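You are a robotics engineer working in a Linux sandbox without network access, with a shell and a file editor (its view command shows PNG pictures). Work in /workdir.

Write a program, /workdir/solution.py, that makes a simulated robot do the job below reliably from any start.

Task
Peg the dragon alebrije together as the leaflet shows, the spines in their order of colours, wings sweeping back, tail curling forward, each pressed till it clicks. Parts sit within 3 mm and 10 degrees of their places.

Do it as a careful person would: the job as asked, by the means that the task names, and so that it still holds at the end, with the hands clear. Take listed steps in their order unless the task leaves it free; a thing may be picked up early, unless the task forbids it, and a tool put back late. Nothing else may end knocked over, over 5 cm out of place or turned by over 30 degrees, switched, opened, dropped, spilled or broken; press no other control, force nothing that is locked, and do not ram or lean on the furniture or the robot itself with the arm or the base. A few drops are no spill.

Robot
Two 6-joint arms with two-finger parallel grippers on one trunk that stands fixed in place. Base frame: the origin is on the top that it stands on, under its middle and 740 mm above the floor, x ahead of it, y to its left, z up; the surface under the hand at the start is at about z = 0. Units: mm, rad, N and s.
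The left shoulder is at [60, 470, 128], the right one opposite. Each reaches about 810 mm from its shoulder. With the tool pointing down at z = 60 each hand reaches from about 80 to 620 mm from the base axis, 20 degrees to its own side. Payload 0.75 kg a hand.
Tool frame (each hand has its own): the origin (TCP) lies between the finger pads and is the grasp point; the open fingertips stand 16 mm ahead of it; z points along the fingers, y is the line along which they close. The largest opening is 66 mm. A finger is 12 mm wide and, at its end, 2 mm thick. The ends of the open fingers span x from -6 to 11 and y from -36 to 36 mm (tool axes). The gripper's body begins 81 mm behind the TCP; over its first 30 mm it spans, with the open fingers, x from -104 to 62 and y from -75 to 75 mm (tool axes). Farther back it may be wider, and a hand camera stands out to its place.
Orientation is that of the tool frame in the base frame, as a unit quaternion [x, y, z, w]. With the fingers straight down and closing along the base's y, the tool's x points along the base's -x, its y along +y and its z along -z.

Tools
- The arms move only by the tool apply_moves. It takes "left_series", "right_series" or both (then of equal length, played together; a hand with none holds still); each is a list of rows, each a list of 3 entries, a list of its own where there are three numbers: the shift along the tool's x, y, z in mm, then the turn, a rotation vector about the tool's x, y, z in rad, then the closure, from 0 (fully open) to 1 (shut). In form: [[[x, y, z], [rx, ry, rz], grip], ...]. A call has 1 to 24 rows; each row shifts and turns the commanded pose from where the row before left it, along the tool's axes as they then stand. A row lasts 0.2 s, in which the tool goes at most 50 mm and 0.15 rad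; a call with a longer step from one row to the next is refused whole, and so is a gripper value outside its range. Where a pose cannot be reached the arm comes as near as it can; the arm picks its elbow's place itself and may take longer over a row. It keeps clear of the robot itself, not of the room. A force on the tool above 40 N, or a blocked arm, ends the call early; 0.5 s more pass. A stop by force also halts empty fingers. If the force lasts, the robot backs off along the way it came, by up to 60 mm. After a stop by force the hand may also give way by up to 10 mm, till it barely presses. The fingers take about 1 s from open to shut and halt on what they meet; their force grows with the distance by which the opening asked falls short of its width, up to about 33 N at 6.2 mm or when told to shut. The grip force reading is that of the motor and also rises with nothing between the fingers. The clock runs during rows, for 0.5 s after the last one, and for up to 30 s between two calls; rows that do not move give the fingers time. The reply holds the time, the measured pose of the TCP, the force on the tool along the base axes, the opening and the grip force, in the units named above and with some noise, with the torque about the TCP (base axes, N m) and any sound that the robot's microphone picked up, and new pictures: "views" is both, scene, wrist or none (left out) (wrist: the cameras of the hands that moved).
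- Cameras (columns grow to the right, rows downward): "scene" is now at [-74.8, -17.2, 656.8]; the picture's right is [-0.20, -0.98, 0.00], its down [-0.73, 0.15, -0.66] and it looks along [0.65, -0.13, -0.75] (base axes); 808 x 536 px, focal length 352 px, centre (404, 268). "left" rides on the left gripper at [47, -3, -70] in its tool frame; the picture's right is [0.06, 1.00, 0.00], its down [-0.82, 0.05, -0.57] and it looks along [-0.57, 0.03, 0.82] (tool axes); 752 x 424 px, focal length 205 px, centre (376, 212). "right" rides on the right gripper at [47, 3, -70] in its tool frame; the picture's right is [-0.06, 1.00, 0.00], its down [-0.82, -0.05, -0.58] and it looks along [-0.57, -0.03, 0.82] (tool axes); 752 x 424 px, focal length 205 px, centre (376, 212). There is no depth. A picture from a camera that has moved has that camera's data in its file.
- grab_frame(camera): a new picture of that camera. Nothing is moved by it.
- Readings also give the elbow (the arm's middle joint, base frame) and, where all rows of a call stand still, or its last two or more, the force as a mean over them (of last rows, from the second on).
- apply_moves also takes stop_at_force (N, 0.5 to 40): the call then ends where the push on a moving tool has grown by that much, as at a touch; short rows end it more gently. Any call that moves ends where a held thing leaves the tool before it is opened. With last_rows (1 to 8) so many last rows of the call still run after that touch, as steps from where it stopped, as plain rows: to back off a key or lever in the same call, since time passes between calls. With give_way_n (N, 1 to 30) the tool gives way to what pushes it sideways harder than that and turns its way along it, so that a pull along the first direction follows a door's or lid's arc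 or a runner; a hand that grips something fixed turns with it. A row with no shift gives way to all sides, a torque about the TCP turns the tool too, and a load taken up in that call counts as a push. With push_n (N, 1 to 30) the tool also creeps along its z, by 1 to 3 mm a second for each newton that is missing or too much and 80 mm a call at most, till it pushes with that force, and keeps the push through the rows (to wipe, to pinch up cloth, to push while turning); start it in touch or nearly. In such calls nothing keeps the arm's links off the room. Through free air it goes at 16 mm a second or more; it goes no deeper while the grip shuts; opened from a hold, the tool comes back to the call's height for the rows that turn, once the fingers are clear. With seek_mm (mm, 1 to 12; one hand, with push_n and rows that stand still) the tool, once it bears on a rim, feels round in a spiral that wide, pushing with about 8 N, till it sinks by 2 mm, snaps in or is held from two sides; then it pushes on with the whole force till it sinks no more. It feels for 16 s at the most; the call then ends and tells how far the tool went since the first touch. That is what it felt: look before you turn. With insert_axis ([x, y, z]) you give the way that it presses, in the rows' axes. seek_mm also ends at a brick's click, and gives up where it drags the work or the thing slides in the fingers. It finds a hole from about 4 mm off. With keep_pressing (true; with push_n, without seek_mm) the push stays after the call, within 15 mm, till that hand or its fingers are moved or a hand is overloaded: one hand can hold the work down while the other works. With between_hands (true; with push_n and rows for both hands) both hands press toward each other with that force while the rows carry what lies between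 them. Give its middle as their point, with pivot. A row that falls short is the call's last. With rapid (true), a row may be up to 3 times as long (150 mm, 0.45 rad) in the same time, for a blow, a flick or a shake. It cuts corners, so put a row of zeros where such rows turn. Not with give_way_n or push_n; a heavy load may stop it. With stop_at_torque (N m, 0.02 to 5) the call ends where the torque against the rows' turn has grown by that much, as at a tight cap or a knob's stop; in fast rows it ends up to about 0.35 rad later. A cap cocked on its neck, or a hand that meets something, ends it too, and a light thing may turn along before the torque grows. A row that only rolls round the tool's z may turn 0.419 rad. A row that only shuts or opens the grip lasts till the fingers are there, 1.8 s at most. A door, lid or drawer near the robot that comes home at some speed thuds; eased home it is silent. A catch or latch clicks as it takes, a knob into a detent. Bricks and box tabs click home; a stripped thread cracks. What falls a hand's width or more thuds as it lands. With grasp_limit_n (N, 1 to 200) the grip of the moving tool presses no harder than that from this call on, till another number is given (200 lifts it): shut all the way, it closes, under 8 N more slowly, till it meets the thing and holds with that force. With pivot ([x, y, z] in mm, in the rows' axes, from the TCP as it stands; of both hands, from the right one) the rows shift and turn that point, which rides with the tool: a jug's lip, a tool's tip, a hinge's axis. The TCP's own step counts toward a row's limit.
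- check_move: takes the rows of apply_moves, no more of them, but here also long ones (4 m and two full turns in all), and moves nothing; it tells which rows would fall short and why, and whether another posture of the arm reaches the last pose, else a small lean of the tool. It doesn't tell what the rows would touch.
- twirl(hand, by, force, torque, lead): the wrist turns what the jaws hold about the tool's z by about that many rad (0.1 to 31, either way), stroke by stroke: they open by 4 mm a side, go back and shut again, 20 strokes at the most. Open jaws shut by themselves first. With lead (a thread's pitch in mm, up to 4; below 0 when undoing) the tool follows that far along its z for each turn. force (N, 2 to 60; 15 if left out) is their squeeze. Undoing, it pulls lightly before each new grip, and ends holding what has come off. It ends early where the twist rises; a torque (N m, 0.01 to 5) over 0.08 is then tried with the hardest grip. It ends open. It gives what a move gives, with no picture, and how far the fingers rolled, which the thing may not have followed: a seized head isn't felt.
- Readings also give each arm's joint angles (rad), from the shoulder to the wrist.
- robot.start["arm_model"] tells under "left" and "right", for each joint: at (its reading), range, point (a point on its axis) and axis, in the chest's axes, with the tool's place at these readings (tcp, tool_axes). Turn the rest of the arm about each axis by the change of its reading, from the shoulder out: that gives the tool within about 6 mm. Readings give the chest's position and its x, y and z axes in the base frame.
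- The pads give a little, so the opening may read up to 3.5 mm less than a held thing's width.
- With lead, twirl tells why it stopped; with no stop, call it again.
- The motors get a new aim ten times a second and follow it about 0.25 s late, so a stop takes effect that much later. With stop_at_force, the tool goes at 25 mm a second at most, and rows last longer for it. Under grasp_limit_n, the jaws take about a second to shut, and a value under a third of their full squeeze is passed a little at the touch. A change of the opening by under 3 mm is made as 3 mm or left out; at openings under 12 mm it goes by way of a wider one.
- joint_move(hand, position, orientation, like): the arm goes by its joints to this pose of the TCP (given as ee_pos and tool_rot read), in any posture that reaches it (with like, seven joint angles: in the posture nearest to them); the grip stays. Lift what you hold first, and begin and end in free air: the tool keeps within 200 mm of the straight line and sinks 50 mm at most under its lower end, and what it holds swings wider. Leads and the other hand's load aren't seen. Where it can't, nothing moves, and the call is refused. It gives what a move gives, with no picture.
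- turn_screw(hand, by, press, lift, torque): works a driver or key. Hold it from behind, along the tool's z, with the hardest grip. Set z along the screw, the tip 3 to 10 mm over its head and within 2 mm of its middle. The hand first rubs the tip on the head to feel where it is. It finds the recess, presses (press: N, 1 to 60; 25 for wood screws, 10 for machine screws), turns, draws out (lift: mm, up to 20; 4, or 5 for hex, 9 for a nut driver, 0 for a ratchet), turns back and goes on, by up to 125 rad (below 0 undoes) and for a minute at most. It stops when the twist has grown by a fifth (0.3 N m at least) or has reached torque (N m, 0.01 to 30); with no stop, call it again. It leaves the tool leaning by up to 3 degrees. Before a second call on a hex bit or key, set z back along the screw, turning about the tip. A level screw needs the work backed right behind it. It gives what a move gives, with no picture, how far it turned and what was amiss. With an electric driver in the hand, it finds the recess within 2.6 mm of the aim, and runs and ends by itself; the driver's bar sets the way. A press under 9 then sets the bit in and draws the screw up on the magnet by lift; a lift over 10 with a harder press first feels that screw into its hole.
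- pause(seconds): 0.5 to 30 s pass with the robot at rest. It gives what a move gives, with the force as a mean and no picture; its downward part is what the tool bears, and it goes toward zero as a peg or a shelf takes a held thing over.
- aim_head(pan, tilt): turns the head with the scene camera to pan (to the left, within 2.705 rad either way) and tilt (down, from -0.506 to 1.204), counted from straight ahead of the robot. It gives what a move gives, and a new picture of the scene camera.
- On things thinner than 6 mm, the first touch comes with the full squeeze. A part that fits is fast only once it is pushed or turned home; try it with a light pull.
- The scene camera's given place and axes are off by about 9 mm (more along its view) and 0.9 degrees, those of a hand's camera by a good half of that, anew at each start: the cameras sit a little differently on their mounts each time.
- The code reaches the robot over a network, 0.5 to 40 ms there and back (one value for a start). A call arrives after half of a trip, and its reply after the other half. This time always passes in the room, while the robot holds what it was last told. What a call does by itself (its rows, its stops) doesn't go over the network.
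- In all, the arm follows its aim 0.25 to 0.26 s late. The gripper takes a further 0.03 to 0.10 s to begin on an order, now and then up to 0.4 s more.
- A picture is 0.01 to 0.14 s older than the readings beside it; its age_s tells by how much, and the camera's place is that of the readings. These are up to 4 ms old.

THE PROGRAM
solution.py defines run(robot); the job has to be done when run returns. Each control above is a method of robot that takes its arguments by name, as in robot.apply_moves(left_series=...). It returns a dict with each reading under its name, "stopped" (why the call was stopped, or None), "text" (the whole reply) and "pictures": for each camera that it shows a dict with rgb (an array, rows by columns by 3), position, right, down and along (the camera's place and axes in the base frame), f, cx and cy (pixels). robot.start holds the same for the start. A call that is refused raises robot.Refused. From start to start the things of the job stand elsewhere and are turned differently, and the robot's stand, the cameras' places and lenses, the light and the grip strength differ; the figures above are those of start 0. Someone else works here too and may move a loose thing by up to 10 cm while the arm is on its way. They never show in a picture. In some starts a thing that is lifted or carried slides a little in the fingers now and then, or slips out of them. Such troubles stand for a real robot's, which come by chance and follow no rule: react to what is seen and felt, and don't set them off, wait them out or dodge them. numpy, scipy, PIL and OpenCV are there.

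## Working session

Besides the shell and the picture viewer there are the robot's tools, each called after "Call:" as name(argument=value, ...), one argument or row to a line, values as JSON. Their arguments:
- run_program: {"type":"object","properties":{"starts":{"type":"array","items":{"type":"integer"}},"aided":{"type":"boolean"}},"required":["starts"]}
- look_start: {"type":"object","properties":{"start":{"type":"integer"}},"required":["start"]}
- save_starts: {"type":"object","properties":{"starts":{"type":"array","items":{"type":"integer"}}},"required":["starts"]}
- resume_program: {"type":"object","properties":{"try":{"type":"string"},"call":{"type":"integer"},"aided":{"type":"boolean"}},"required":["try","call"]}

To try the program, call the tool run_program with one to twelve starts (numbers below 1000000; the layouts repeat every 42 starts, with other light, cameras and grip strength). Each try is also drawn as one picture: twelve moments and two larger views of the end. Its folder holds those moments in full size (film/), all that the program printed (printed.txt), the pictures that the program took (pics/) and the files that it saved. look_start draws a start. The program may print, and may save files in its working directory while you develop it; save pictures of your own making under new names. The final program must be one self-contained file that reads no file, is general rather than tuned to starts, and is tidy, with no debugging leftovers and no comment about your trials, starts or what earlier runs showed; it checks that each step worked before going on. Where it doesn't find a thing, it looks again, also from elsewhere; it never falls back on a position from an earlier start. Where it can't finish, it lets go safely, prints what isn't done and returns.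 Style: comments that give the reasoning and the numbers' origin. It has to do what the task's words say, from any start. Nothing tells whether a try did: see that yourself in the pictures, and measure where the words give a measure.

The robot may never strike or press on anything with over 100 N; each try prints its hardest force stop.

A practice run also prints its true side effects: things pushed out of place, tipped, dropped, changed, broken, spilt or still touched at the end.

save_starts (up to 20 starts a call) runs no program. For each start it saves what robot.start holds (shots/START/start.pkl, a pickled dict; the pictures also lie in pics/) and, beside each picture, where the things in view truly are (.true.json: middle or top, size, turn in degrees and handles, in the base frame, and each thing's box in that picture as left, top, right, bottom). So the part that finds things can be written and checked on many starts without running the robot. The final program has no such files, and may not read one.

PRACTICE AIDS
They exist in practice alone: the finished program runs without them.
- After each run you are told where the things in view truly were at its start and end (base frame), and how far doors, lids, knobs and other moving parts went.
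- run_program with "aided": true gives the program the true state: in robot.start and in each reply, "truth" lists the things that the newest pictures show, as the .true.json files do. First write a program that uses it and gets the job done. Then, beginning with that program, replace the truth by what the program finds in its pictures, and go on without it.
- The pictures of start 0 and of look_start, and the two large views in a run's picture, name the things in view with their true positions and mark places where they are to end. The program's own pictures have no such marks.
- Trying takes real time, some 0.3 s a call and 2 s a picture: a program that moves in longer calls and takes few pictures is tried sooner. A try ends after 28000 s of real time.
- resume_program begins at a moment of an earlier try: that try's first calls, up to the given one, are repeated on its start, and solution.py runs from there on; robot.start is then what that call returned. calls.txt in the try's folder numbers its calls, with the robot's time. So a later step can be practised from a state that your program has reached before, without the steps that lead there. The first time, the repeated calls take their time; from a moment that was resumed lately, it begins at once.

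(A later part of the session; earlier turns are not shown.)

```bash
cd /workdir; cat src/c_rig.py
```

```text
# ---------------------------------------------------------------------------
# The arms, and what is learnt about their errors
# ---------------------------------------------------------------------------


class Trouble(Exception):
    """A step did not go as planned; the job looks round and takes it up again."""


class Refusal(Trouble):
    """The robot has refused a call; nothing has moved."""


class Rattle(Trouble):
    """A call has ended because something came loose from the fingers."""


class Arm:
    """One arm. Its "read" poses are those of the motors; "true" ones are corrected by the cameras."""

    def __init__(self, rig, name, first):
        start = rig.robot.start
        model = start["arm_model"][name]
        points = np.array(model["point"], float)
        self.rig, self.name = rig, name
        self.side = 1 if name == "left" else -1
        self.errors = slice(first, first + 15)  # in the filter: 6 joint offsets, the foot's tilt, the camera's mount and lens
        self.shoulder = points[1] + start["chest position"]
        self.upper, self.fore = np.linalg.norm(points[3] - points[1]), np.linalg.norm(points[5] - points[3])
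        self.hand = np.linalg.norm(model["tcp"] - points[5])
        upper = points[3] - points[1]
        self.crank = np.arctan2(upper @ np.cross(model["axis"][1], [0, 0, 1]), upper[2]) - model["at"][1]
        self.take(start)
        self.command, self.grip, self.lags = self.read, 0.0, []
        self.mount = inv(self.read) @ camera_pose(start["pictures"][name])
        self.fingers = inv(self.mount)  # in the camera's frame

    def take(self, reply):
        axes = Rotation.from_quat(reply[self.name + "_tool_rot"]).as_matrix()
        self.read = frame(axes, reply[self.name + "_ee_pos"])
        self.opening, self.angles = reply[self.name + "_grip_width"], list(reply[self.name + "_joint angles"])
        self.force = np.array(reply.get(self.name + "_mean force", reply[self.name + "_force"]), float)

    def forward(self, q):
        T = shift(*self.shoulder) @ turn(z=q[0]) @ turn(y=q[1] + self.crank) @ shift(z=self.upper)
        T = T @ turn(y=q[2] - self.crank) @ shift(z=self.fore)
        return T @ turn(z=q[3]) @ turn(y=q[4]) @ turn(z=q[5]) @ shift(z=self.hand)

    def joints(self, T):
        """Elbow-up joint angles for a pose or a stack of them; beyond reach, those of the stretched arm."""
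        x, y, z = np.moveaxis(T[..., :3, 3] - self.hand * T[..., :3, 2] - self.shoulder, -1, 0)
        bend = (x * x + y * y + z * z - self.upper ** 2 - self.fore ** 2) / (2 * self.upper * self.fore)
        azimuth, bend = np.arctan2(y, x), np.arccos(np.clip(bend, -1, 1))
        lean = np.arctan2(np.hypot(x, y), z) - np.arctan2(self.fore * np.sin(bend), self.upper + self.fore * np.cos(bend))
        # The rows of the tool's axes, turned back through the waist and then through the forearm's slope.
        u, v, w = np.moveaxis(T[..., :3, :3], (-2, -1), (0, 1))
        u, v = np.cos(azimuth) * u + np.sin(azimuth) * v, np.cos(azimuth) * v - np.sin(azimuth) * u
        u, w = np.cos(lean + bend) * u - np.sin(lean + bend) * w, np.cos(lean + bend) * w + np.sin(lean + bend) * u
        return np.array([azimuth, lean - self.crank, bend + self.crank, np.arctan2(v[2], u[2]),
                         np.arccos(np.clip(w[2], -1, 1)), np.arctan2(w[1], -w[0])])

    def slack(self, T):
        """Least room (rad) to a joint's limit, the stretched elbow or the straight wrist."""
        q = (self.joints(T).T - self.rig.state[self.errors][:6]).T
        return np.min([q[1] + 1.8, 1.22 - q[1], q[2] - 0.4, 3.1 - q[2], 2.0 - abs(q[3]),
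                       q[4] - 0.15, 2.199 - q[4], 3.05 - abs(q[5])], axis=0)

    def camera(self, read=None, state=None):
        read = self.read if read is None else read
        error = (self.rig.state if state is None else state)[self.errors]
        q, foot = self.joints(read), shift(*self.shoulder) @ turn(*error[6:8]) @ shift(*-self.shoulder)
        return foot @ self.forward(q + error[:6]) @ inv(self.forward(q)) @ read @ self.mount @ from6(error[8:14])

    def tool(self, read=None):
        return self.camera(read) @ self.fingers

    def reading_for(self, target):
        read = target
        for _ in range(3):
            read = read @ inv(self.tool(read)) @ target
        return read

    def view(self, picture):
        return View(picture, self.camera(), self.zoom)

    def own_view(self, picture):
        """The picture as a view in the tool frame."""
        return View(picture, inv(self.fingers), self.zoom)

    @property
    def zoom(self):
        return 1 + self.rig.state[self.errors][-1]

    def links(self, T):
        """Shoulder, elbow and wrist."""
        azimuth, lean = self.joints(T)[:2] + [0, self.crank]
        up = np.array([np.cos(azimuth) * np.sin(lean), np.sin(azimuth) * np.sin(lean), np.cos(lean)])
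        return np.array([self.shoulder, self.shoulder + self.upper * up, carry(T, [0, 0, -self.hand])])

    def path(self, start, goals, stride=30.0, swing=0.13):
        """Poses along straight lines through the goals; the wrist turns the way that its joints allow."""
        poses = []
        for goal in goals:
            q0, q1, way = self.joints(start), self.joints(goal), goal[:3, 3] - start[:3, 3]
            direct = to6(inv(start) @ goal)
            by_joints = max(np.linalg.norm(direct[3:]), abs(q1[5] - q0[5])) > 0.6

            def between(share):
                turned = self.forward(q0 + share * (q1 - q0)) if by_joints and share < 1 else start @ from6(share * direct)
                return frame(turned[:3, :3], start[:3, 3] + share * way)

            probe = [between(s) for s in np.linspace(0, 1, 7)]
            turning = 6 * max(np.linalg.norm(to6(inv(a) @ b)[3:]) for a, b in zip(probe, probe[1:]))
            count = int(np.ceil(max(np.linalg.norm(way) / stride, turning / swing) - 0.01))
            poses += [between(k / count) for k in range(1, count + 1)]
            start = goal
        return poses

    def rows(self, goals, stride=30.0, swing=0.13):
        rows, here = [], self.command
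        for pose in self.path(here, goals, stride, swing):
            wrist = carry(pose, [0, 0, -self.hand]) - self.shoulder
            beyond = max(1 - (self.upper + self.fore - 4) / np.linalg.norm(wrist), 0)  # the elbow stays a little bent
            step = to6(inv(here) @ shift(*-beyond * wrist) @ pose)
            step[:3] = step[:3].round(1)  # as the robot rounds them
            rows.append([step[:3].tolist(), step[3:].tolist(), self.grip])
            here = here @ from6(step)
        return rows

    def still(self, count):
        return [[[0, 0, 0], [0, 0, 0], self.grip] for _ in range(count)]

    def play(self, rows, look=False, **options):
        """Send rows, 24 to a call."""
        for k in range(0, len(rows), 24):
            views = "wrist" if look and k + 24 >= len(rows) else "none"
            reply = self.rig.call("apply_moves", views=views, **{self.name + "_series": rows[k:k + 24]}, **options)
            for row in rows[k:k + 24]:
                self.command = self.command @ from6(row[0] + row[1])
            self.heed(reply)
            if "out of reach" in reply["text"]:
                self.by_joints(self.read)  # rows count from the command, which is no longer known
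                raise Trouble(f"the {self.name} arm fell short")
        return reply

    def heed(self, reply):
        """After a stop, the robot's command is where the tool is."""
        if reply["stopped"]:
            self.command = self.read
            kind = Rattle if "left the tool" in reply["stopped"] else Trouble
            raise kind(f"the {self.name} arm was stopped ({reply['stopped']})")

    def move(self, *targets, stride=30.0, rest=1, **options):
        return self.play(self.rows([self.reading_for(t) for t in targets], stride) + self.still(rest), **options)

    def shove(self, commands):
        """Go slowly through poses. A thing that rattles in the half-open fingers ends a call; then go on from there."""
        poses = self.path(self.command, commands, 8, 0.05)
        while poses:
            try:
                return self.play(self.rows(poses, 12, 0.1) + self.still(1))
            except Rattle:
                poses = poses[np.argmin([np.linalg.norm((T - self.read)[:2, 3]) for T in poses]) + 1:]

    def jump(self, command):
        """A short move, by the joints: that repeats to 0.2 mm, while rows scatter by a millimetre."""
        try:
            self.by_joints(command)
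        except Refusal:  # close to the arm's own foot, only rows are taken
            dbg('REFUSED', command[:3, 3])
            self.play(self.rows([command]) + self.still(1))

    def by_joints(self, command):
        command = frame(command[:3, :3], command[:3, 3].round())  # the robot takes whole millimetres
        reply = self.rig.call("joint_move", hand=self.name, position=command[:3, 3].tolist(), like=self.angles,
                              orientation=Rotation.from_matrix(command[:3, :3]).as_quat().round(4).tolist())
        self.command = command
        self.heed(reply)

    def lag(self):
        return wrap(self.joints(self.command) - self.joints(self.read))

    def lower(self, command):
        """Come down on a pose from above and from one side, so that friction leaves the same lag each time."""
        out = command[:2, 3] - self.shoulder[:2]
        self.jump(shift(*3 * np.array([out[1], -out[0]]) / np.linalg.norm(out), 16) @ command)
        self.jump(command)

    def hover(self, target, point, within):
        """Bring the tool to a true pose, with its given point (tool frame) less than so many mm off sideways."""
        # Friction leaves the tool up to a centimetre high or low, much as it did at the last hover near here.
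        read, goal, log = self.reading_for(target), carry(target, point), []
        q = self.joints(read)
        lag = next((lag for place, lag in self.lags[::-1] if np.linalg.norm(place - goal) < 60), self.lag())
        command, touches = self.forward(q + lag) @ inv(self.forward(q)) @ read, 0
        for attempt in range(7):
            self.lower(command)
            error, tilt = goal - carry(self.tool(), point), to6(target @ inv(self.tool()))[3:]
            log.append(error.round(1).tolist())
            touches += self.force[2] > 13  # friction alone reads about 5 N
            if np.linalg.norm(error) > 14 or np.linalg.norm(tilt) > 0.09 or touches > 2:
                raise Trouble(f"something is in the {self.name} hand's way")
            if attempt < 2 and np.linalg.norm(tilt) > 0.012:
                command = frame(turn(*tilt)[:3, :3] @ command[:3, :3],
                                self.command[:3, 3] + target[:3, 3] - self.tool()[:3, 3])
            elif np.linalg.norm(error[:2]) < within + 0.05 * attempt and -2.2 < error[2] < 1.5:
                break
            else:
                command = shift(*error) @ (self.command if attempt < 3 else command)
        self.lags.append((goal, self.lag()))
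        dbg('  hover', log, np.degrees(tilt))

    def rise(self, height, **options):
        """Straight up after a descent: shoulder, elbow and wrist first turn back through their friction."""
        q = self.joints(self.command)
        self.jump(shift(z=4) @ self.forward(q + [0, -0.015, -0.018, 0, 0.008, 0]) @ inv(self.forward(q)) @ self.command)
        self.jump(shift(z=14) @ self.command)
        return self.play(self.rows([self.towards(self.command, height - 18)], 20) + self.still(1), **options)

    def towards(self, T, height):
        """The pose so much higher, or as high as the arm reaches straight above it."""
        return next((shift(z=z) @ T for z in np.arange(height, 0, -5) if self.slack(shift(z=z) @ T) > 0), T)

    def open_to(self, width, **options):
        self.grip = float(np.clip(1 - width / 66, 0, 1))
        try:
            return self.play(self.still(2), **options)
        except Rattle:
            return self.play(self.still(2), **options)

    def look(self):
        return self.play(self.still(1), look=True)["pictures"][self.name]


class Rig:
    """The robot, with a Kalman filter over its errors and the places of the things on the table."""
    THINGS = {"dragon": slice(30, 33), "left board": slice(33, 36), "right board": slice(36, 39)}

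    def __init__(self, robot):
        self.robot, self.clicked = robot, False
        self.left, self.right = self.arms = Arm(self, "left", 0), Arm(self, "right", 15)
        self.reset()

    def reset(self):
        self.state = np.zeros(39)
        # The stated errors: a few degrees over the joints, half a degree and some mm in a camera's mount.
        arm = [0.015, 0.015, 0.015, 0.03, 0.03, 0.04] + [0.007] * 2 + [7] * 3 + [0.006] * 3 + [0.008]
        self.covariance = np.diag(np.array(arm * 2 + [30, 30, 0.2] * 3, float) ** 2)

    def call(self, name, **arguments):
        try:
            reply = getattr(self.robot, name)(**arguments)
        except self.robot.Refused as refusal:
            raise Refusal(f"the robot refused a move ({refusal})") from None
        self.clicked |= "snap" in reply["text"]
        for arm in self.arms:
            if arm.name + "_ee_pos" in reply:
                arm.take(reply)
        return reply

    def place(self, thing):
        return on_table(*self.state[self.THINGS[thing]])

    def forget(self, thing, T=None):
        """Treat a thing as moved, to T if that is given."""
        part = self.THINGS[thing]
        if T is not None:
            self.state[part] = T[0, 3], T[1, 3], yaw_of(T)
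        self.covariance[part, :] = self.covariance[:, part] = 0
        self.covariance[part, part] = np.diag([30.0, 30.0, 0.2]) ** 2

    def touch(self, thing):
        """A thing that was touched may have slid by a few millimetres."""
        part = self.THINGS[thing]
        self.covariance[part, part] += np.diag([2.0, 2.0, 0.015]) ** 2

    def update(self, eye, thing, seen, evidence):
        """Take in a thing's pose as seen in the frame of a camera.

        Returns False where it fits no flat place on the table, as when the thing is tilted.
        """
        part, zoom, size = self.THINGS[thing], eye.zoom, len(self.state)

        def misfit(x):
            change = to6(inv(eye.camera(state=x) @ from6(x[size:]) @ seen) @ on_table(*x[part]))
            return evidence @ np.r_[change, (1 + x[eye.errors][-1]) / zoom - 1, 1]

        # A single camera pose scatters by about 0.3 mm and 0.1 degrees round the model.
        scatter = np.diag([0.35] * 3 + [0.002] * 3) ** 2
        for moved in (False, True):
            if moved:
                self.forget(thing, eye.camera() @ seen)
            x = self.state
            for _ in range(2):
                r, J = jacobian(misfit, np.r_[x, np.zeros(6)])
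                H = J[:, :size]
                r = r + H @ (self.state - x)
                S = H @ self.covariance @ H.T + J[:, size:] @ scatter @ J[:, size:].T + np.eye(7)
                gain = self.covariance @ H.T @ np.linalg.inv(S)
                x = self.state - gain @ r
            if r @ np.linalg.solve(S, r) < 27:  # chi-square of 7 values, passed once in 3000
                self.state, self.covariance = x, self.covariance - gain @ S @ gain.T
                return True
        return False

    def spread(self, eye, thing):
        """Standard deviations of a thing's expected pose before a camera, allowing for a small push."""
        part, T = self.THINGS[thing], inv(eye.camera()) @ self.place(thing)
        _, J = jacobian(lambda x: to6(inv(eye.camera(state=x) @ T) @ on_table(*x[part])), self.state)
        return np.sqrt(np.diag(J @ self.covariance @ J.T) + np.array([8, 8, 0.7, 0.004, 0.004, 0.05]) ** 2)
```

```bash
cd /workdir; cat src/d_room.py; cat src/a_geom.py
```

```text
# ---------------------------------------------------------------------------
# The parts. A part's frame lies on its shoulder, z up the peg, x toward the dragon's tail.
# ---------------------------------------------------------------------------

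PEG = 14.0  # length of every peg
SEAT = 1.1  # a clicked part's shoulder lies so far above the slot's black bottom edge in SLOTS


class Part:
    """One part: its socket on the board, its slot in the dragon, its outline (x, z) and how it is taken."""

    def __init__(self, name, board, socket, slot, outline, thickness, grips, opening, top, lean=0.0, yaw=0.0):
        self.name, self.board, self.socket, self.slot = name, board, socket, slot
        self.thickness, self.opening, self.top, self.yaw = thickness, opening, top, yaw
        # A grip is (x, z, yaw, pitch); pitch lifts the camera. The pads' middle lies 2.5 mm from the TCP toward it.
        self.grasps = [shift(x, 0, z) @ turn(z=a) @ turn(y=b) @ DOWN @ shift(-2.5) for x, z, a, b in grips]
        self.slant = 0.35 * (name == "tail")
        self.lean = lean  # top-heavy parts lean in their loose sockets, about the peg's middle
        corners = np.array([(x, 0, z) for x, z in outline], float)
        self.rim = np.concatenate([np.linspace(a, b, int(np.linalg.norm(b - a) / 0.1), endpoint=False)
                                   for a, b in zip(corners, np.roll(corners, -1, axis=0))])
        self.balls = np.c_[self.rim[::50], np.full(len(self.rim[::50]), thickness / 2)]
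        self.balls[:, [0, 2]] += 2.5 * np.sign(self.balls[:, [0, 2]].mean(0) - self.balls[:, [0, 2]])
        self.state, self.hold = "board", None  # then "hand", "slot" and, after the click, "home"

    def standing(self, board):
        return board @ shift(*self.socket, BOARD[0, 2] - PEG / 2) @ turn(y=self.lean) @ shift(z=PEG / 2) @ turn(z=self.yaw)

    def seated(self, dragon):
        return dragon @ shift(*SLOTS[self.slot]) @ turn(z=self.yaw)


SPINE_SOCKETS = [(-50, 30), (-25, -30), (50, 30), (75, -30), (-75, -30), (0, 30), (25, -30)]


def leaflet_steps():
    """The parts in the leaflet's order. Outlines and sockets are measured from hand pictures."""
    def both_sides(half):
        return [(-x, z) for x, z in half] + half[::-1]

    def either_way(x, z, pitch=0.0):
        return (x, z, 0, pitch), (x, z, np.pi, pitch)

    parts = [Part(f"{colour} spine", "left board", SPINE_SOCKETS[k], k, both_sides([(8.5, 0), (10.5, 0.3 * h), (7.5, 0.65 * h), (0.1, h)]),
                  8, either_way(0, 23), 24, (0, h))
             for k, (colour, h) in enumerate(zip(HUES, (34, 40, 45, 47, 45, 40, 34)))]
    # The horns stand only 27 mm apart, so the fingers close along the body, with the other horn between them.
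    parts += [Part("horn", "right board", socket, slot, both_sides([(7, 0), (6.5, 15), (4.3, 32), (1.2, 46)]),
                   12, [(0, 24, 0, 0)], 26, (0, 46), yaw=np.pi / 2) for socket, slot in (((25, -35), 8), ((75, -35), 7))]
    # Ears, tail and wings are taken high, so that the fingers' wide roots, the palm and the camera stay over all tips.
    parts += [Part("ear", "right board", socket, slot, both_sides([(7, 0), (12.5, 19), (11.5, 36), (0.1, 55)]),
                   7, either_way(0, 40), 15, (0, 56)) for socket, slot in (((-25, -35), 9), ((-75, -35), 10))]
    tail = [(-8, 0), (-6, 28), (19, 65), (19, 80), (10, 92), (5, 102), (12, 105), (22, 99), (36, 82), (36, 57), (10, 18), (8, 0)]
    tail_grips = (7, 38, 0, 0.05), (7, 38, np.pi, -0.15)  # from behind, the camera has to lean away from the curl
    parts.append(Part("tail", "right board", (50, 30), 11, tail, 12, tail_grips, 24, (12, 104), lean=0.052))
    wing = [(-11, 0), (-14, 44), (0, 73), (30, 89), (66, 85), (57, 65), (72, 60), (55, 44), (64, 34), (33, 19), (10, 0)]
    parts += [Part("wing", "right board", socket, slot, wing, 7, either_way(0, 38, 0.05), 17, (7, 82), lean=0.07)
              for socket, slot in (((-75, 45), 13), ((-75, 5), 12))]
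    return parts


class Hold:
    """How a part lies between the fingers, followed in the pictures of the hand's own camera.

    Where the grip gives, the part sinks by its weight, and a top-heavy one also swings round the pads.
    The camera sees it edge on: its ends and dots give directions, and the width of the edge gives distance.
    """

    def __init__(self, part, pose, view):
        self.first = self.pose = pose  # in the tool frame, as is the view
        self.round = part.name == "horn"
        self.slide = np.zeros(2)  # sunk (mm) and swung (rad)
        self.slides = lattice(np.arange(-1, 14, 0.5), np.arange(0, 0.33, 0.01) if part.lean else [0])
        eye = carry(inv(pose), view.pose[:3, 3]) * [1, 0, 1]
        ray = part.rim - eye
        angle, distance = np.arctan2(ray[:, 0], -ray[:, 2]), np.linalg.norm(ray, axis=1)
        # One row of points a pixel, on the nearest edge, and 12 rows and a millimetre beyond the outline.
        # Of a horn only the middle strip is taken: its flanks look alike however it swings.
        rows = np.rint((angle - angle.min()) * view.f).astype(int)
        depth = np.full(rows.max() + 1, np.inf)
        np.minimum.at(depth, rows, distance)
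        beyond = np.pad(np.zeros((len(depth) - 4, 11), bool), ((14, 14), (2, 2)), constant_values=True)
        depth = np.pad(ndimage.minimum_filter1d(depth, 3), 12, mode="edge")
        angle = angle.min() + (np.arange(len(depth)) - 12) / view.f
        middle = eye + depth[:, None] * np.c_[np.sin(angle), 0 * angle, -np.cos(angle)]
        points = middle[:, None] + np.outer(np.linspace(-1, 1, 15), [0, 1.5 if self.round else part.thickness / 2 + 1, 0])
        # What is nearer than about 25 mm shows black.
        shown = view.holds(view.project(points, pose), 10).all(1) & (carry(inv(view.pose) @ pose, middle)[:, 2] > 25)
        self.points, self.beyond = points[shown], beyond[shown]
        self.pad = carry(inv(pose), [2.5, 0, 14])  # the pads pinch hardest at their tips
        self.reference = view.sample(view.project(self.points, pose), self.likeness(view))

    def likeness(self, view):
        """A map that is 1 on the part's plain paint, in light or shade, and 0 on its dots and most else."""
        uv = view.project(self.points[:, 5:10][~self.beyond[:, 7]], self.pose)
        bright = view.rgb.sum(2)
        tint = cv2.GaussianBlur((view.rgb - bright[..., None] / 3) / (bright[..., None] + 25), (0, 0), 0.8)
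        own = np.median(view.sample(uv, tint), axis=(0, 1))
        off = np.linalg.norm(tint - own, axis=2)
        if self.round:  # a white horn takes on the table's tint, so its brightness has to help
            level = bright / np.median(view.sample(uv, bright))
            return np.float32(np.exp(-(off / 0.045) ** 4) * ramp(level, 2, 1.5) * ramp(level, 0.3, 0.55))
        beside = cv2.morphologyEx(bright, cv2.MORPH_CLOSE, np.ones((13, 1)))
        return np.float32(np.exp(-(off / (0.06 + 0.35 * np.linalg.norm(own))) ** 4) * ramp(bright / (beside + 1), 0.4, 0.9))

    def knock(self):
        """Each pad holds a round part at one point only, so a knock on its peg swings it either way."""
        if self.round:
            self.slides = lattice(self.slide[:1], np.arange(-0.4, 0.4, 0.01))

    def moved(self, slide):
        return self.first @ shift(*self.pad - [0, 0, slide[0]]) @ turn(y=slide[1]) @ shift(*-self.pad)

    def follow(self, view):
        """Update the pose from a new picture, unless that shows something else."""
        like = self.likeness(view)

        def seen(slide):
            return view.sample(view.project(self.points, self.moved(slide)), like)

        def misfit(slide):
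            more = seen(slide) - self.reference
            weight = np.where(self.beyond & (more > 0), 0.25, 1)  # something of the same colour may lie behind
            return np.mean(weight * np.tanh(more / 0.5) ** 2) + 0.003 * np.sum(np.abs(slide - self.slide) / [3, 0.07])

        best = min(self.slides, key=misfit)
        quality = np.corrcoef(seen(best).ravel(), self.reference.ravel())[0, 1]
        if quality > 0.6:
            self.slide, self.pose = best, self.moved(best)
        return quality


# ---------------------------------------------------------------------------
# The room, as balls (x, y, z, radius), and the hand, as boxes
# ---------------------------------------------------------------------------


def placed(T, balls):
    return np.c_[carry(T, balls[:, :3]), balls[:, 3]]


def string_of_balls(a, b, radius):
    count = int(np.linalg.norm(np.subtract(b, a)) / (0.7 * radius)) + 2
    return np.c_[np.linspace(a, b, count), np.full(count, radius)]


DRAGON = np.array([[x, 0, ridge - width + 3, width] for x, width, ridge in SECTIONS]
                  + [[x, y, z, r] for x in (-35, 100) for side in (-1, 1) for y, z, r in ((54 * side, 8, 18), (42 * side, 35, 16))])
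BOARD_BALLS = np.c_[lattice(np.linspace(-91, 91, 14), np.linspace(-51, 51, 8)), np.full((112, 2), 9.0)]
# The sheet is 420 mm wide and 265 mm high and leans back by a quarter of that.
LEAFLET = np.array([[x, 0.25 * z + 10, z, 14] for x, z in lattice(np.linspace(-200, 200, 23), np.linspace(10, 255, 15))]
                   + [[x, y, 20, 20] for x, y in lattice((-190, 190), range(30, 190, 25))])
POLE = np.r_[string_of_balls((0, 0, 30), (-70, 0, 600), 30), [[0, 0, 0, 55]]]
# From side views of the hand, in its frame: x from and to, half width in y (beyond the opening, for the first two), z.
HAND = np.array([[-14, 14, 13, -5, 18], [-33, 33, 25, -70, -5], [-26, 26, 78, -100, -68], [24, 76, 24, -110, -58],
                 [-118, -25, 36, -135, -86], [-42, 42, 42, -235, -95]], float)


def from_hand(T, points, opening):
    width = HAND[:, 2] + opening / 2 * (np.arange(len(HAND)) < 2)
    low, high = np.c_[HAND[:, 0], -width, HAND[:, 3]], np.c_[HAND[:, 1], width, HAND[:, 4]]
    p = carry(inv(T), points)[:, None]
    return np.linalg.norm(p - np.clip(p, low, high), axis=2).min(1)


def foot_clearance(arm, T, opening):
    """The robot keeps the hand out of a dome round the arm's own foot; its size is what check_move tells."""
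    return from_hand(T, [[*arm.shoulder[:2], 9]], opening)[0] - 121


def clearance(arm, T, balls, opening=30.0):
    """Least distance (mm) from the hand at a pose, and from its arm, to the balls."""
    distance, joints = from_hand(T, balls[:, :3], opening), arm.links(T)
    for a, b in zip(joints, joints[1:]):
        share = np.clip((balls[:, :3] - a) @ (b - a) / ((b - a) @ (b - a)), 0, 1)
        distance = np.minimum(distance, np.linalg.norm(balls[:, :3] - a - share[:, None] * (b - a), axis=1) - 40)
    return (distance - balls[:, 3]).min()


def arm_balls(arm, T):
    shoulder, elbow, wrist = arm.links(T)
    hand = np.r_[string_of_balls((0, 0, -35), (0, 0, -200), 48), string_of_balls((0, -55, -85), (0, 55, -85), 28),
                 string_of_balls((50, 0, -85), (-85, 0, -110), 36)]
    return np.r_[placed(T, hand), string_of_balls(shoulder, elbow, 45), string_of_balls(elbow, wrist, 42)]


# Where the body is narrow enough for the fingers: the rump and the snout, with the camera on the outer side.
RUMP, SNOUT = shift(132, 0, 62) @ turn(z=np.pi) @ DOWN, shift(-139, 0, 96) @ DOWN
SNOUT_LEANING = shift(-143, 0, 96) @ turn(y=-0.3) @ DOWN  # away from the horns
BACK = shift(136, 0, 94) @ turn(z=np.pi) @ DOWN  # the fingertips on top of the rump, beside the tail's slot


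def fork(grasp):
    """The opening that just nips an end with the pads' leading edges. Shut fingers would squeeze it out like a pip."""
    return 2 * np.interp(grasp[0, 3] - 6 * np.sign(grasp[0, 3]), *SECTIONS[:, :2].T) - 3.5


def axle(grasp):
    """The x about which the dragon turns when an end is moved sideways.

    Its feet rub round x = 25, some 85 mm from there on average; that puts the pivot beyond this middle.
    """
    return 25 - 85 ** 2 / (grasp[0, 3] - 25)


def plan_slide(start, low, tall, holds, wanted, fault):
    """Cheapest way to slide the dragon to a good place, as a list of ((arm, grasp), poses); None if there is none.

    Both ends taper, so a pinch there neither pulls nor twists: the dragon is steered like a wheelbarrow.
    The body has to keep off the low balls, the hand off the tall ones. wanted(poses) gives a
    rough extra cost of ending at many places at once; fault(pose) adds what only a slow test shows.
    """
    cell, origin = np.array([12, 12, 2 * np.pi / 48]), (24, 30, 0)
    first = np.array([start[0, 3], start[1, 3], yaw_of(start)])
    grid = on_table(*np.moveaxis((np.moveaxis(np.indices((49, 61, 48)), 0, -1) - origin) * cell + first, -1, 0))
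    floor = lattice(range(-200, 800, 5), range(-700, 700, 5))

    def spot(p):
        return np.moveaxis(grid[..., :2, :2] @ p[:2] + grid[..., :2, 3], -1, 0)

    def distance_map(balls):
        room = np.full(len(floor), np.inf)
        for ball in balls:
            room = np.minimum(room, np.hypot(*(floor - ball[:2]).T) - ball[3])
        return lambda u, v: ndimage.map_coordinates(room.reshape(280, 200), [v / 5 + 140, u / 5 + 40], order=1)

    to_low, to_tall = distance_map(low), distance_map(tall)
    # The table's front edge lies just behind the pole.
    room = np.min([np.minimum(to_low(*spot(ball)), spot(ball)[0] + 10) - ball[3] for ball in DRAGON], axis=0)
    toll = np.where(room > min(8, room[origin] - 5), 1 + np.maximum(35 - room, 0) / 6, np.inf)
    toll[[0, -1]] = toll[:, [0, -1]] = np.inf
    tolls = []
    for arm, grasp in holds:
        below, beside = to_low(*spot(grasp[:2, 3])), to_tall(*spot(carry(grasp, [0, 0, -90])))
        free = (arm.slack(grid @ grasp) > 0.1) & (arm.slack(grid @ shift(z=50) @ grasp) > 0)
        free &= np.hypot(*(spot(grasp[:2, 3]).T - arm.shoulder[:2]).T) > 200
        # The fingers stay above the boards, and the hand reaches 78 mm to the side.
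        free &= (below > min(45, below[origin] - 5)) & (beside > np.clip(beside[origin] - 5, 60, 88))
        tolls.append(np.where(free, toll, np.inf))
    tolls, pivots = np.array(tolls), np.array([axle(grasp) for _, grasp in holds])

    # A search in waves that keeps the cheapest arrival in each cell. Rows are x, y, yaw, hold, cost, parent.
    # Costs are in mm of sliding: a step of yaw swings the hand by 25 mm, and a new grip counts as 200.
    def key_of(rows):
        index = np.rint([rows[:, 3], *((rows[:, :3] - first) / cell + origin).T]).astype(int)
        return np.ravel_multi_index(index, tolls.shape, ("clip", "clip", "clip", "wrap"))

    nodes, best = np.zeros((0, 6)), np.full(tolls.size, np.inf)
    wave, lengths = np.array([[*first, k, 0, -1] for k in range(len(holds))]), 1.0
    while len(wave):
        key = key_of(wave)
        wave[:, 4] += lengths * tolls.ravel()[key]
        order = np.argsort(wave[:, 4])
        order = order[np.unique(key[order], return_index=True)[1]]
        order = order[wave[order, 4] < np.minimum(best[key[order]] - 5, 2500)]
        best[key[order]] = wave[order, 4]
        x, y, yaw, hold, cost = wave[order, :5].T
        parent, pivot = len(nodes) + np.arange(len(order)), pivots[hold.astype(int)]
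        nodes = np.r_[nodes, wave[order]]
        wave, lengths = [np.c_[x, y, yaw, 0 * x + k, cost + 200, parent] for k in range(len(holds))], [1] * len(holds)
        for push, turned in ((3, 1), (3, -1), (20, 0), (20, 1), (20, -1)):  # some push keeps the end in the fork
            new = yaw + turned * cell[2]
            way = pivot * (np.exp(1j * yaw) - np.exp(1j * new)) + np.sign(pivot) * push * np.exp(0.5j * (yaw + new))
            wave.append(np.c_[x + way.real, y + way.imag, new, hold, cost, parent])
            lengths.append(np.hypot(push, 25 * turned))
        wave, lengths = np.concatenate(wave), np.repeat(lengths, len(order))
    total = nodes[:, 4] + wanted(on_table(*nodes[:, :3].T)) + 12 * (tolls.ravel()[key_of(nodes)] - 1)
    order = np.argsort(total)
    order = order[np.sort(np.unique(key_of(nodes[order]) % toll.size, return_index=True)[1])]
    least, last = np.inf, None
    for candidate in order[:1500]:
        if total[candidate] >= least:
            break
        exact = total[candidate] + fault(on_table(*nodes[candidate, :3]))
        if exact < least:
            least, last = exact, candidate
    if last is None:
        return None
    legs = []
    while nodes[last, 5] >= 0:
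        node, last = nodes[last], int(nodes[last, 5])
        if node[3] == nodes[last, 3]:
            if not legs or legs[0][0] is not holds[int(node[3])]:
                legs.insert(0, (holds[int(node[3])], []))
            legs[0][1].insert(0, on_table(*node[:3]))
    return legs
import cv2
import numpy as np
from scipy import ndimage
from scipy.optimize import linear_sum_assignment, minimize
from scipy.spatial.transform import Rotation

# ---------------------------------------------------------------------------
# Frames: 4 x 4 matrices, in mm and rad.
# ---------------------------------------------------------------------------


def frame(axes=np.eye(3), origin=(0, 0, 0)):
    T = np.eye(4)
    T[:3, :3], T[:3, 3] = axes, origin
    return T


def shift(x=0.0, y=0.0, z=0.0):
    return frame(origin=(x, y, z))


def turn(x=0.0, y=0.0, z=0.0):
    return frame(Rotation.from_rotvec([x, y, z]).as_matrix())


def from6(v):
    return shift(*v[:3]) @ turn(*v[3:6])


def to6(T):
    return np.r_[T[:3, 3], Rotation.from_matrix(T[:3, :3]).as_rotvec()]


def inv(T):
    return frame(T[:3, :3].T, -T[:3, :3].T @ T[:3, 3])


def carry(T, points):
    return np.asarray(points, float) @ T[:3, :3].T + T[:3, 3]


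def on_table(x, y, yaw):
    """Pose of a thing that stands on the table; for arrays, a stack of poses."""
    T = np.tile(np.eye(4), np.shape(yaw) + (1, 1))
    T[..., 0, 0] = T[..., 1, 1] = np.cos(yaw)
    T[..., 1, 0], T[..., 0, 1], T[..., 0, 3], T[..., 1, 3] = np.sin(yaw), -np.sin(yaw), x, y
    return T


def yaw_of(T):
    return np.arctan2(T[1, 0], T[0, 0])


def wrap(angle):
    return (angle + np.pi) % (2 * np.pi) - np.pi


def jacobian(function, x, step=1e-4):
    base = function(x)
    return base, np.array([function(x + step * e) - base for e in np.eye(len(x))]).T / step


DOWN = frame(np.diag([-1.0, 1.0, -1.0]))  # fingers down, hand camera on the -x side
```

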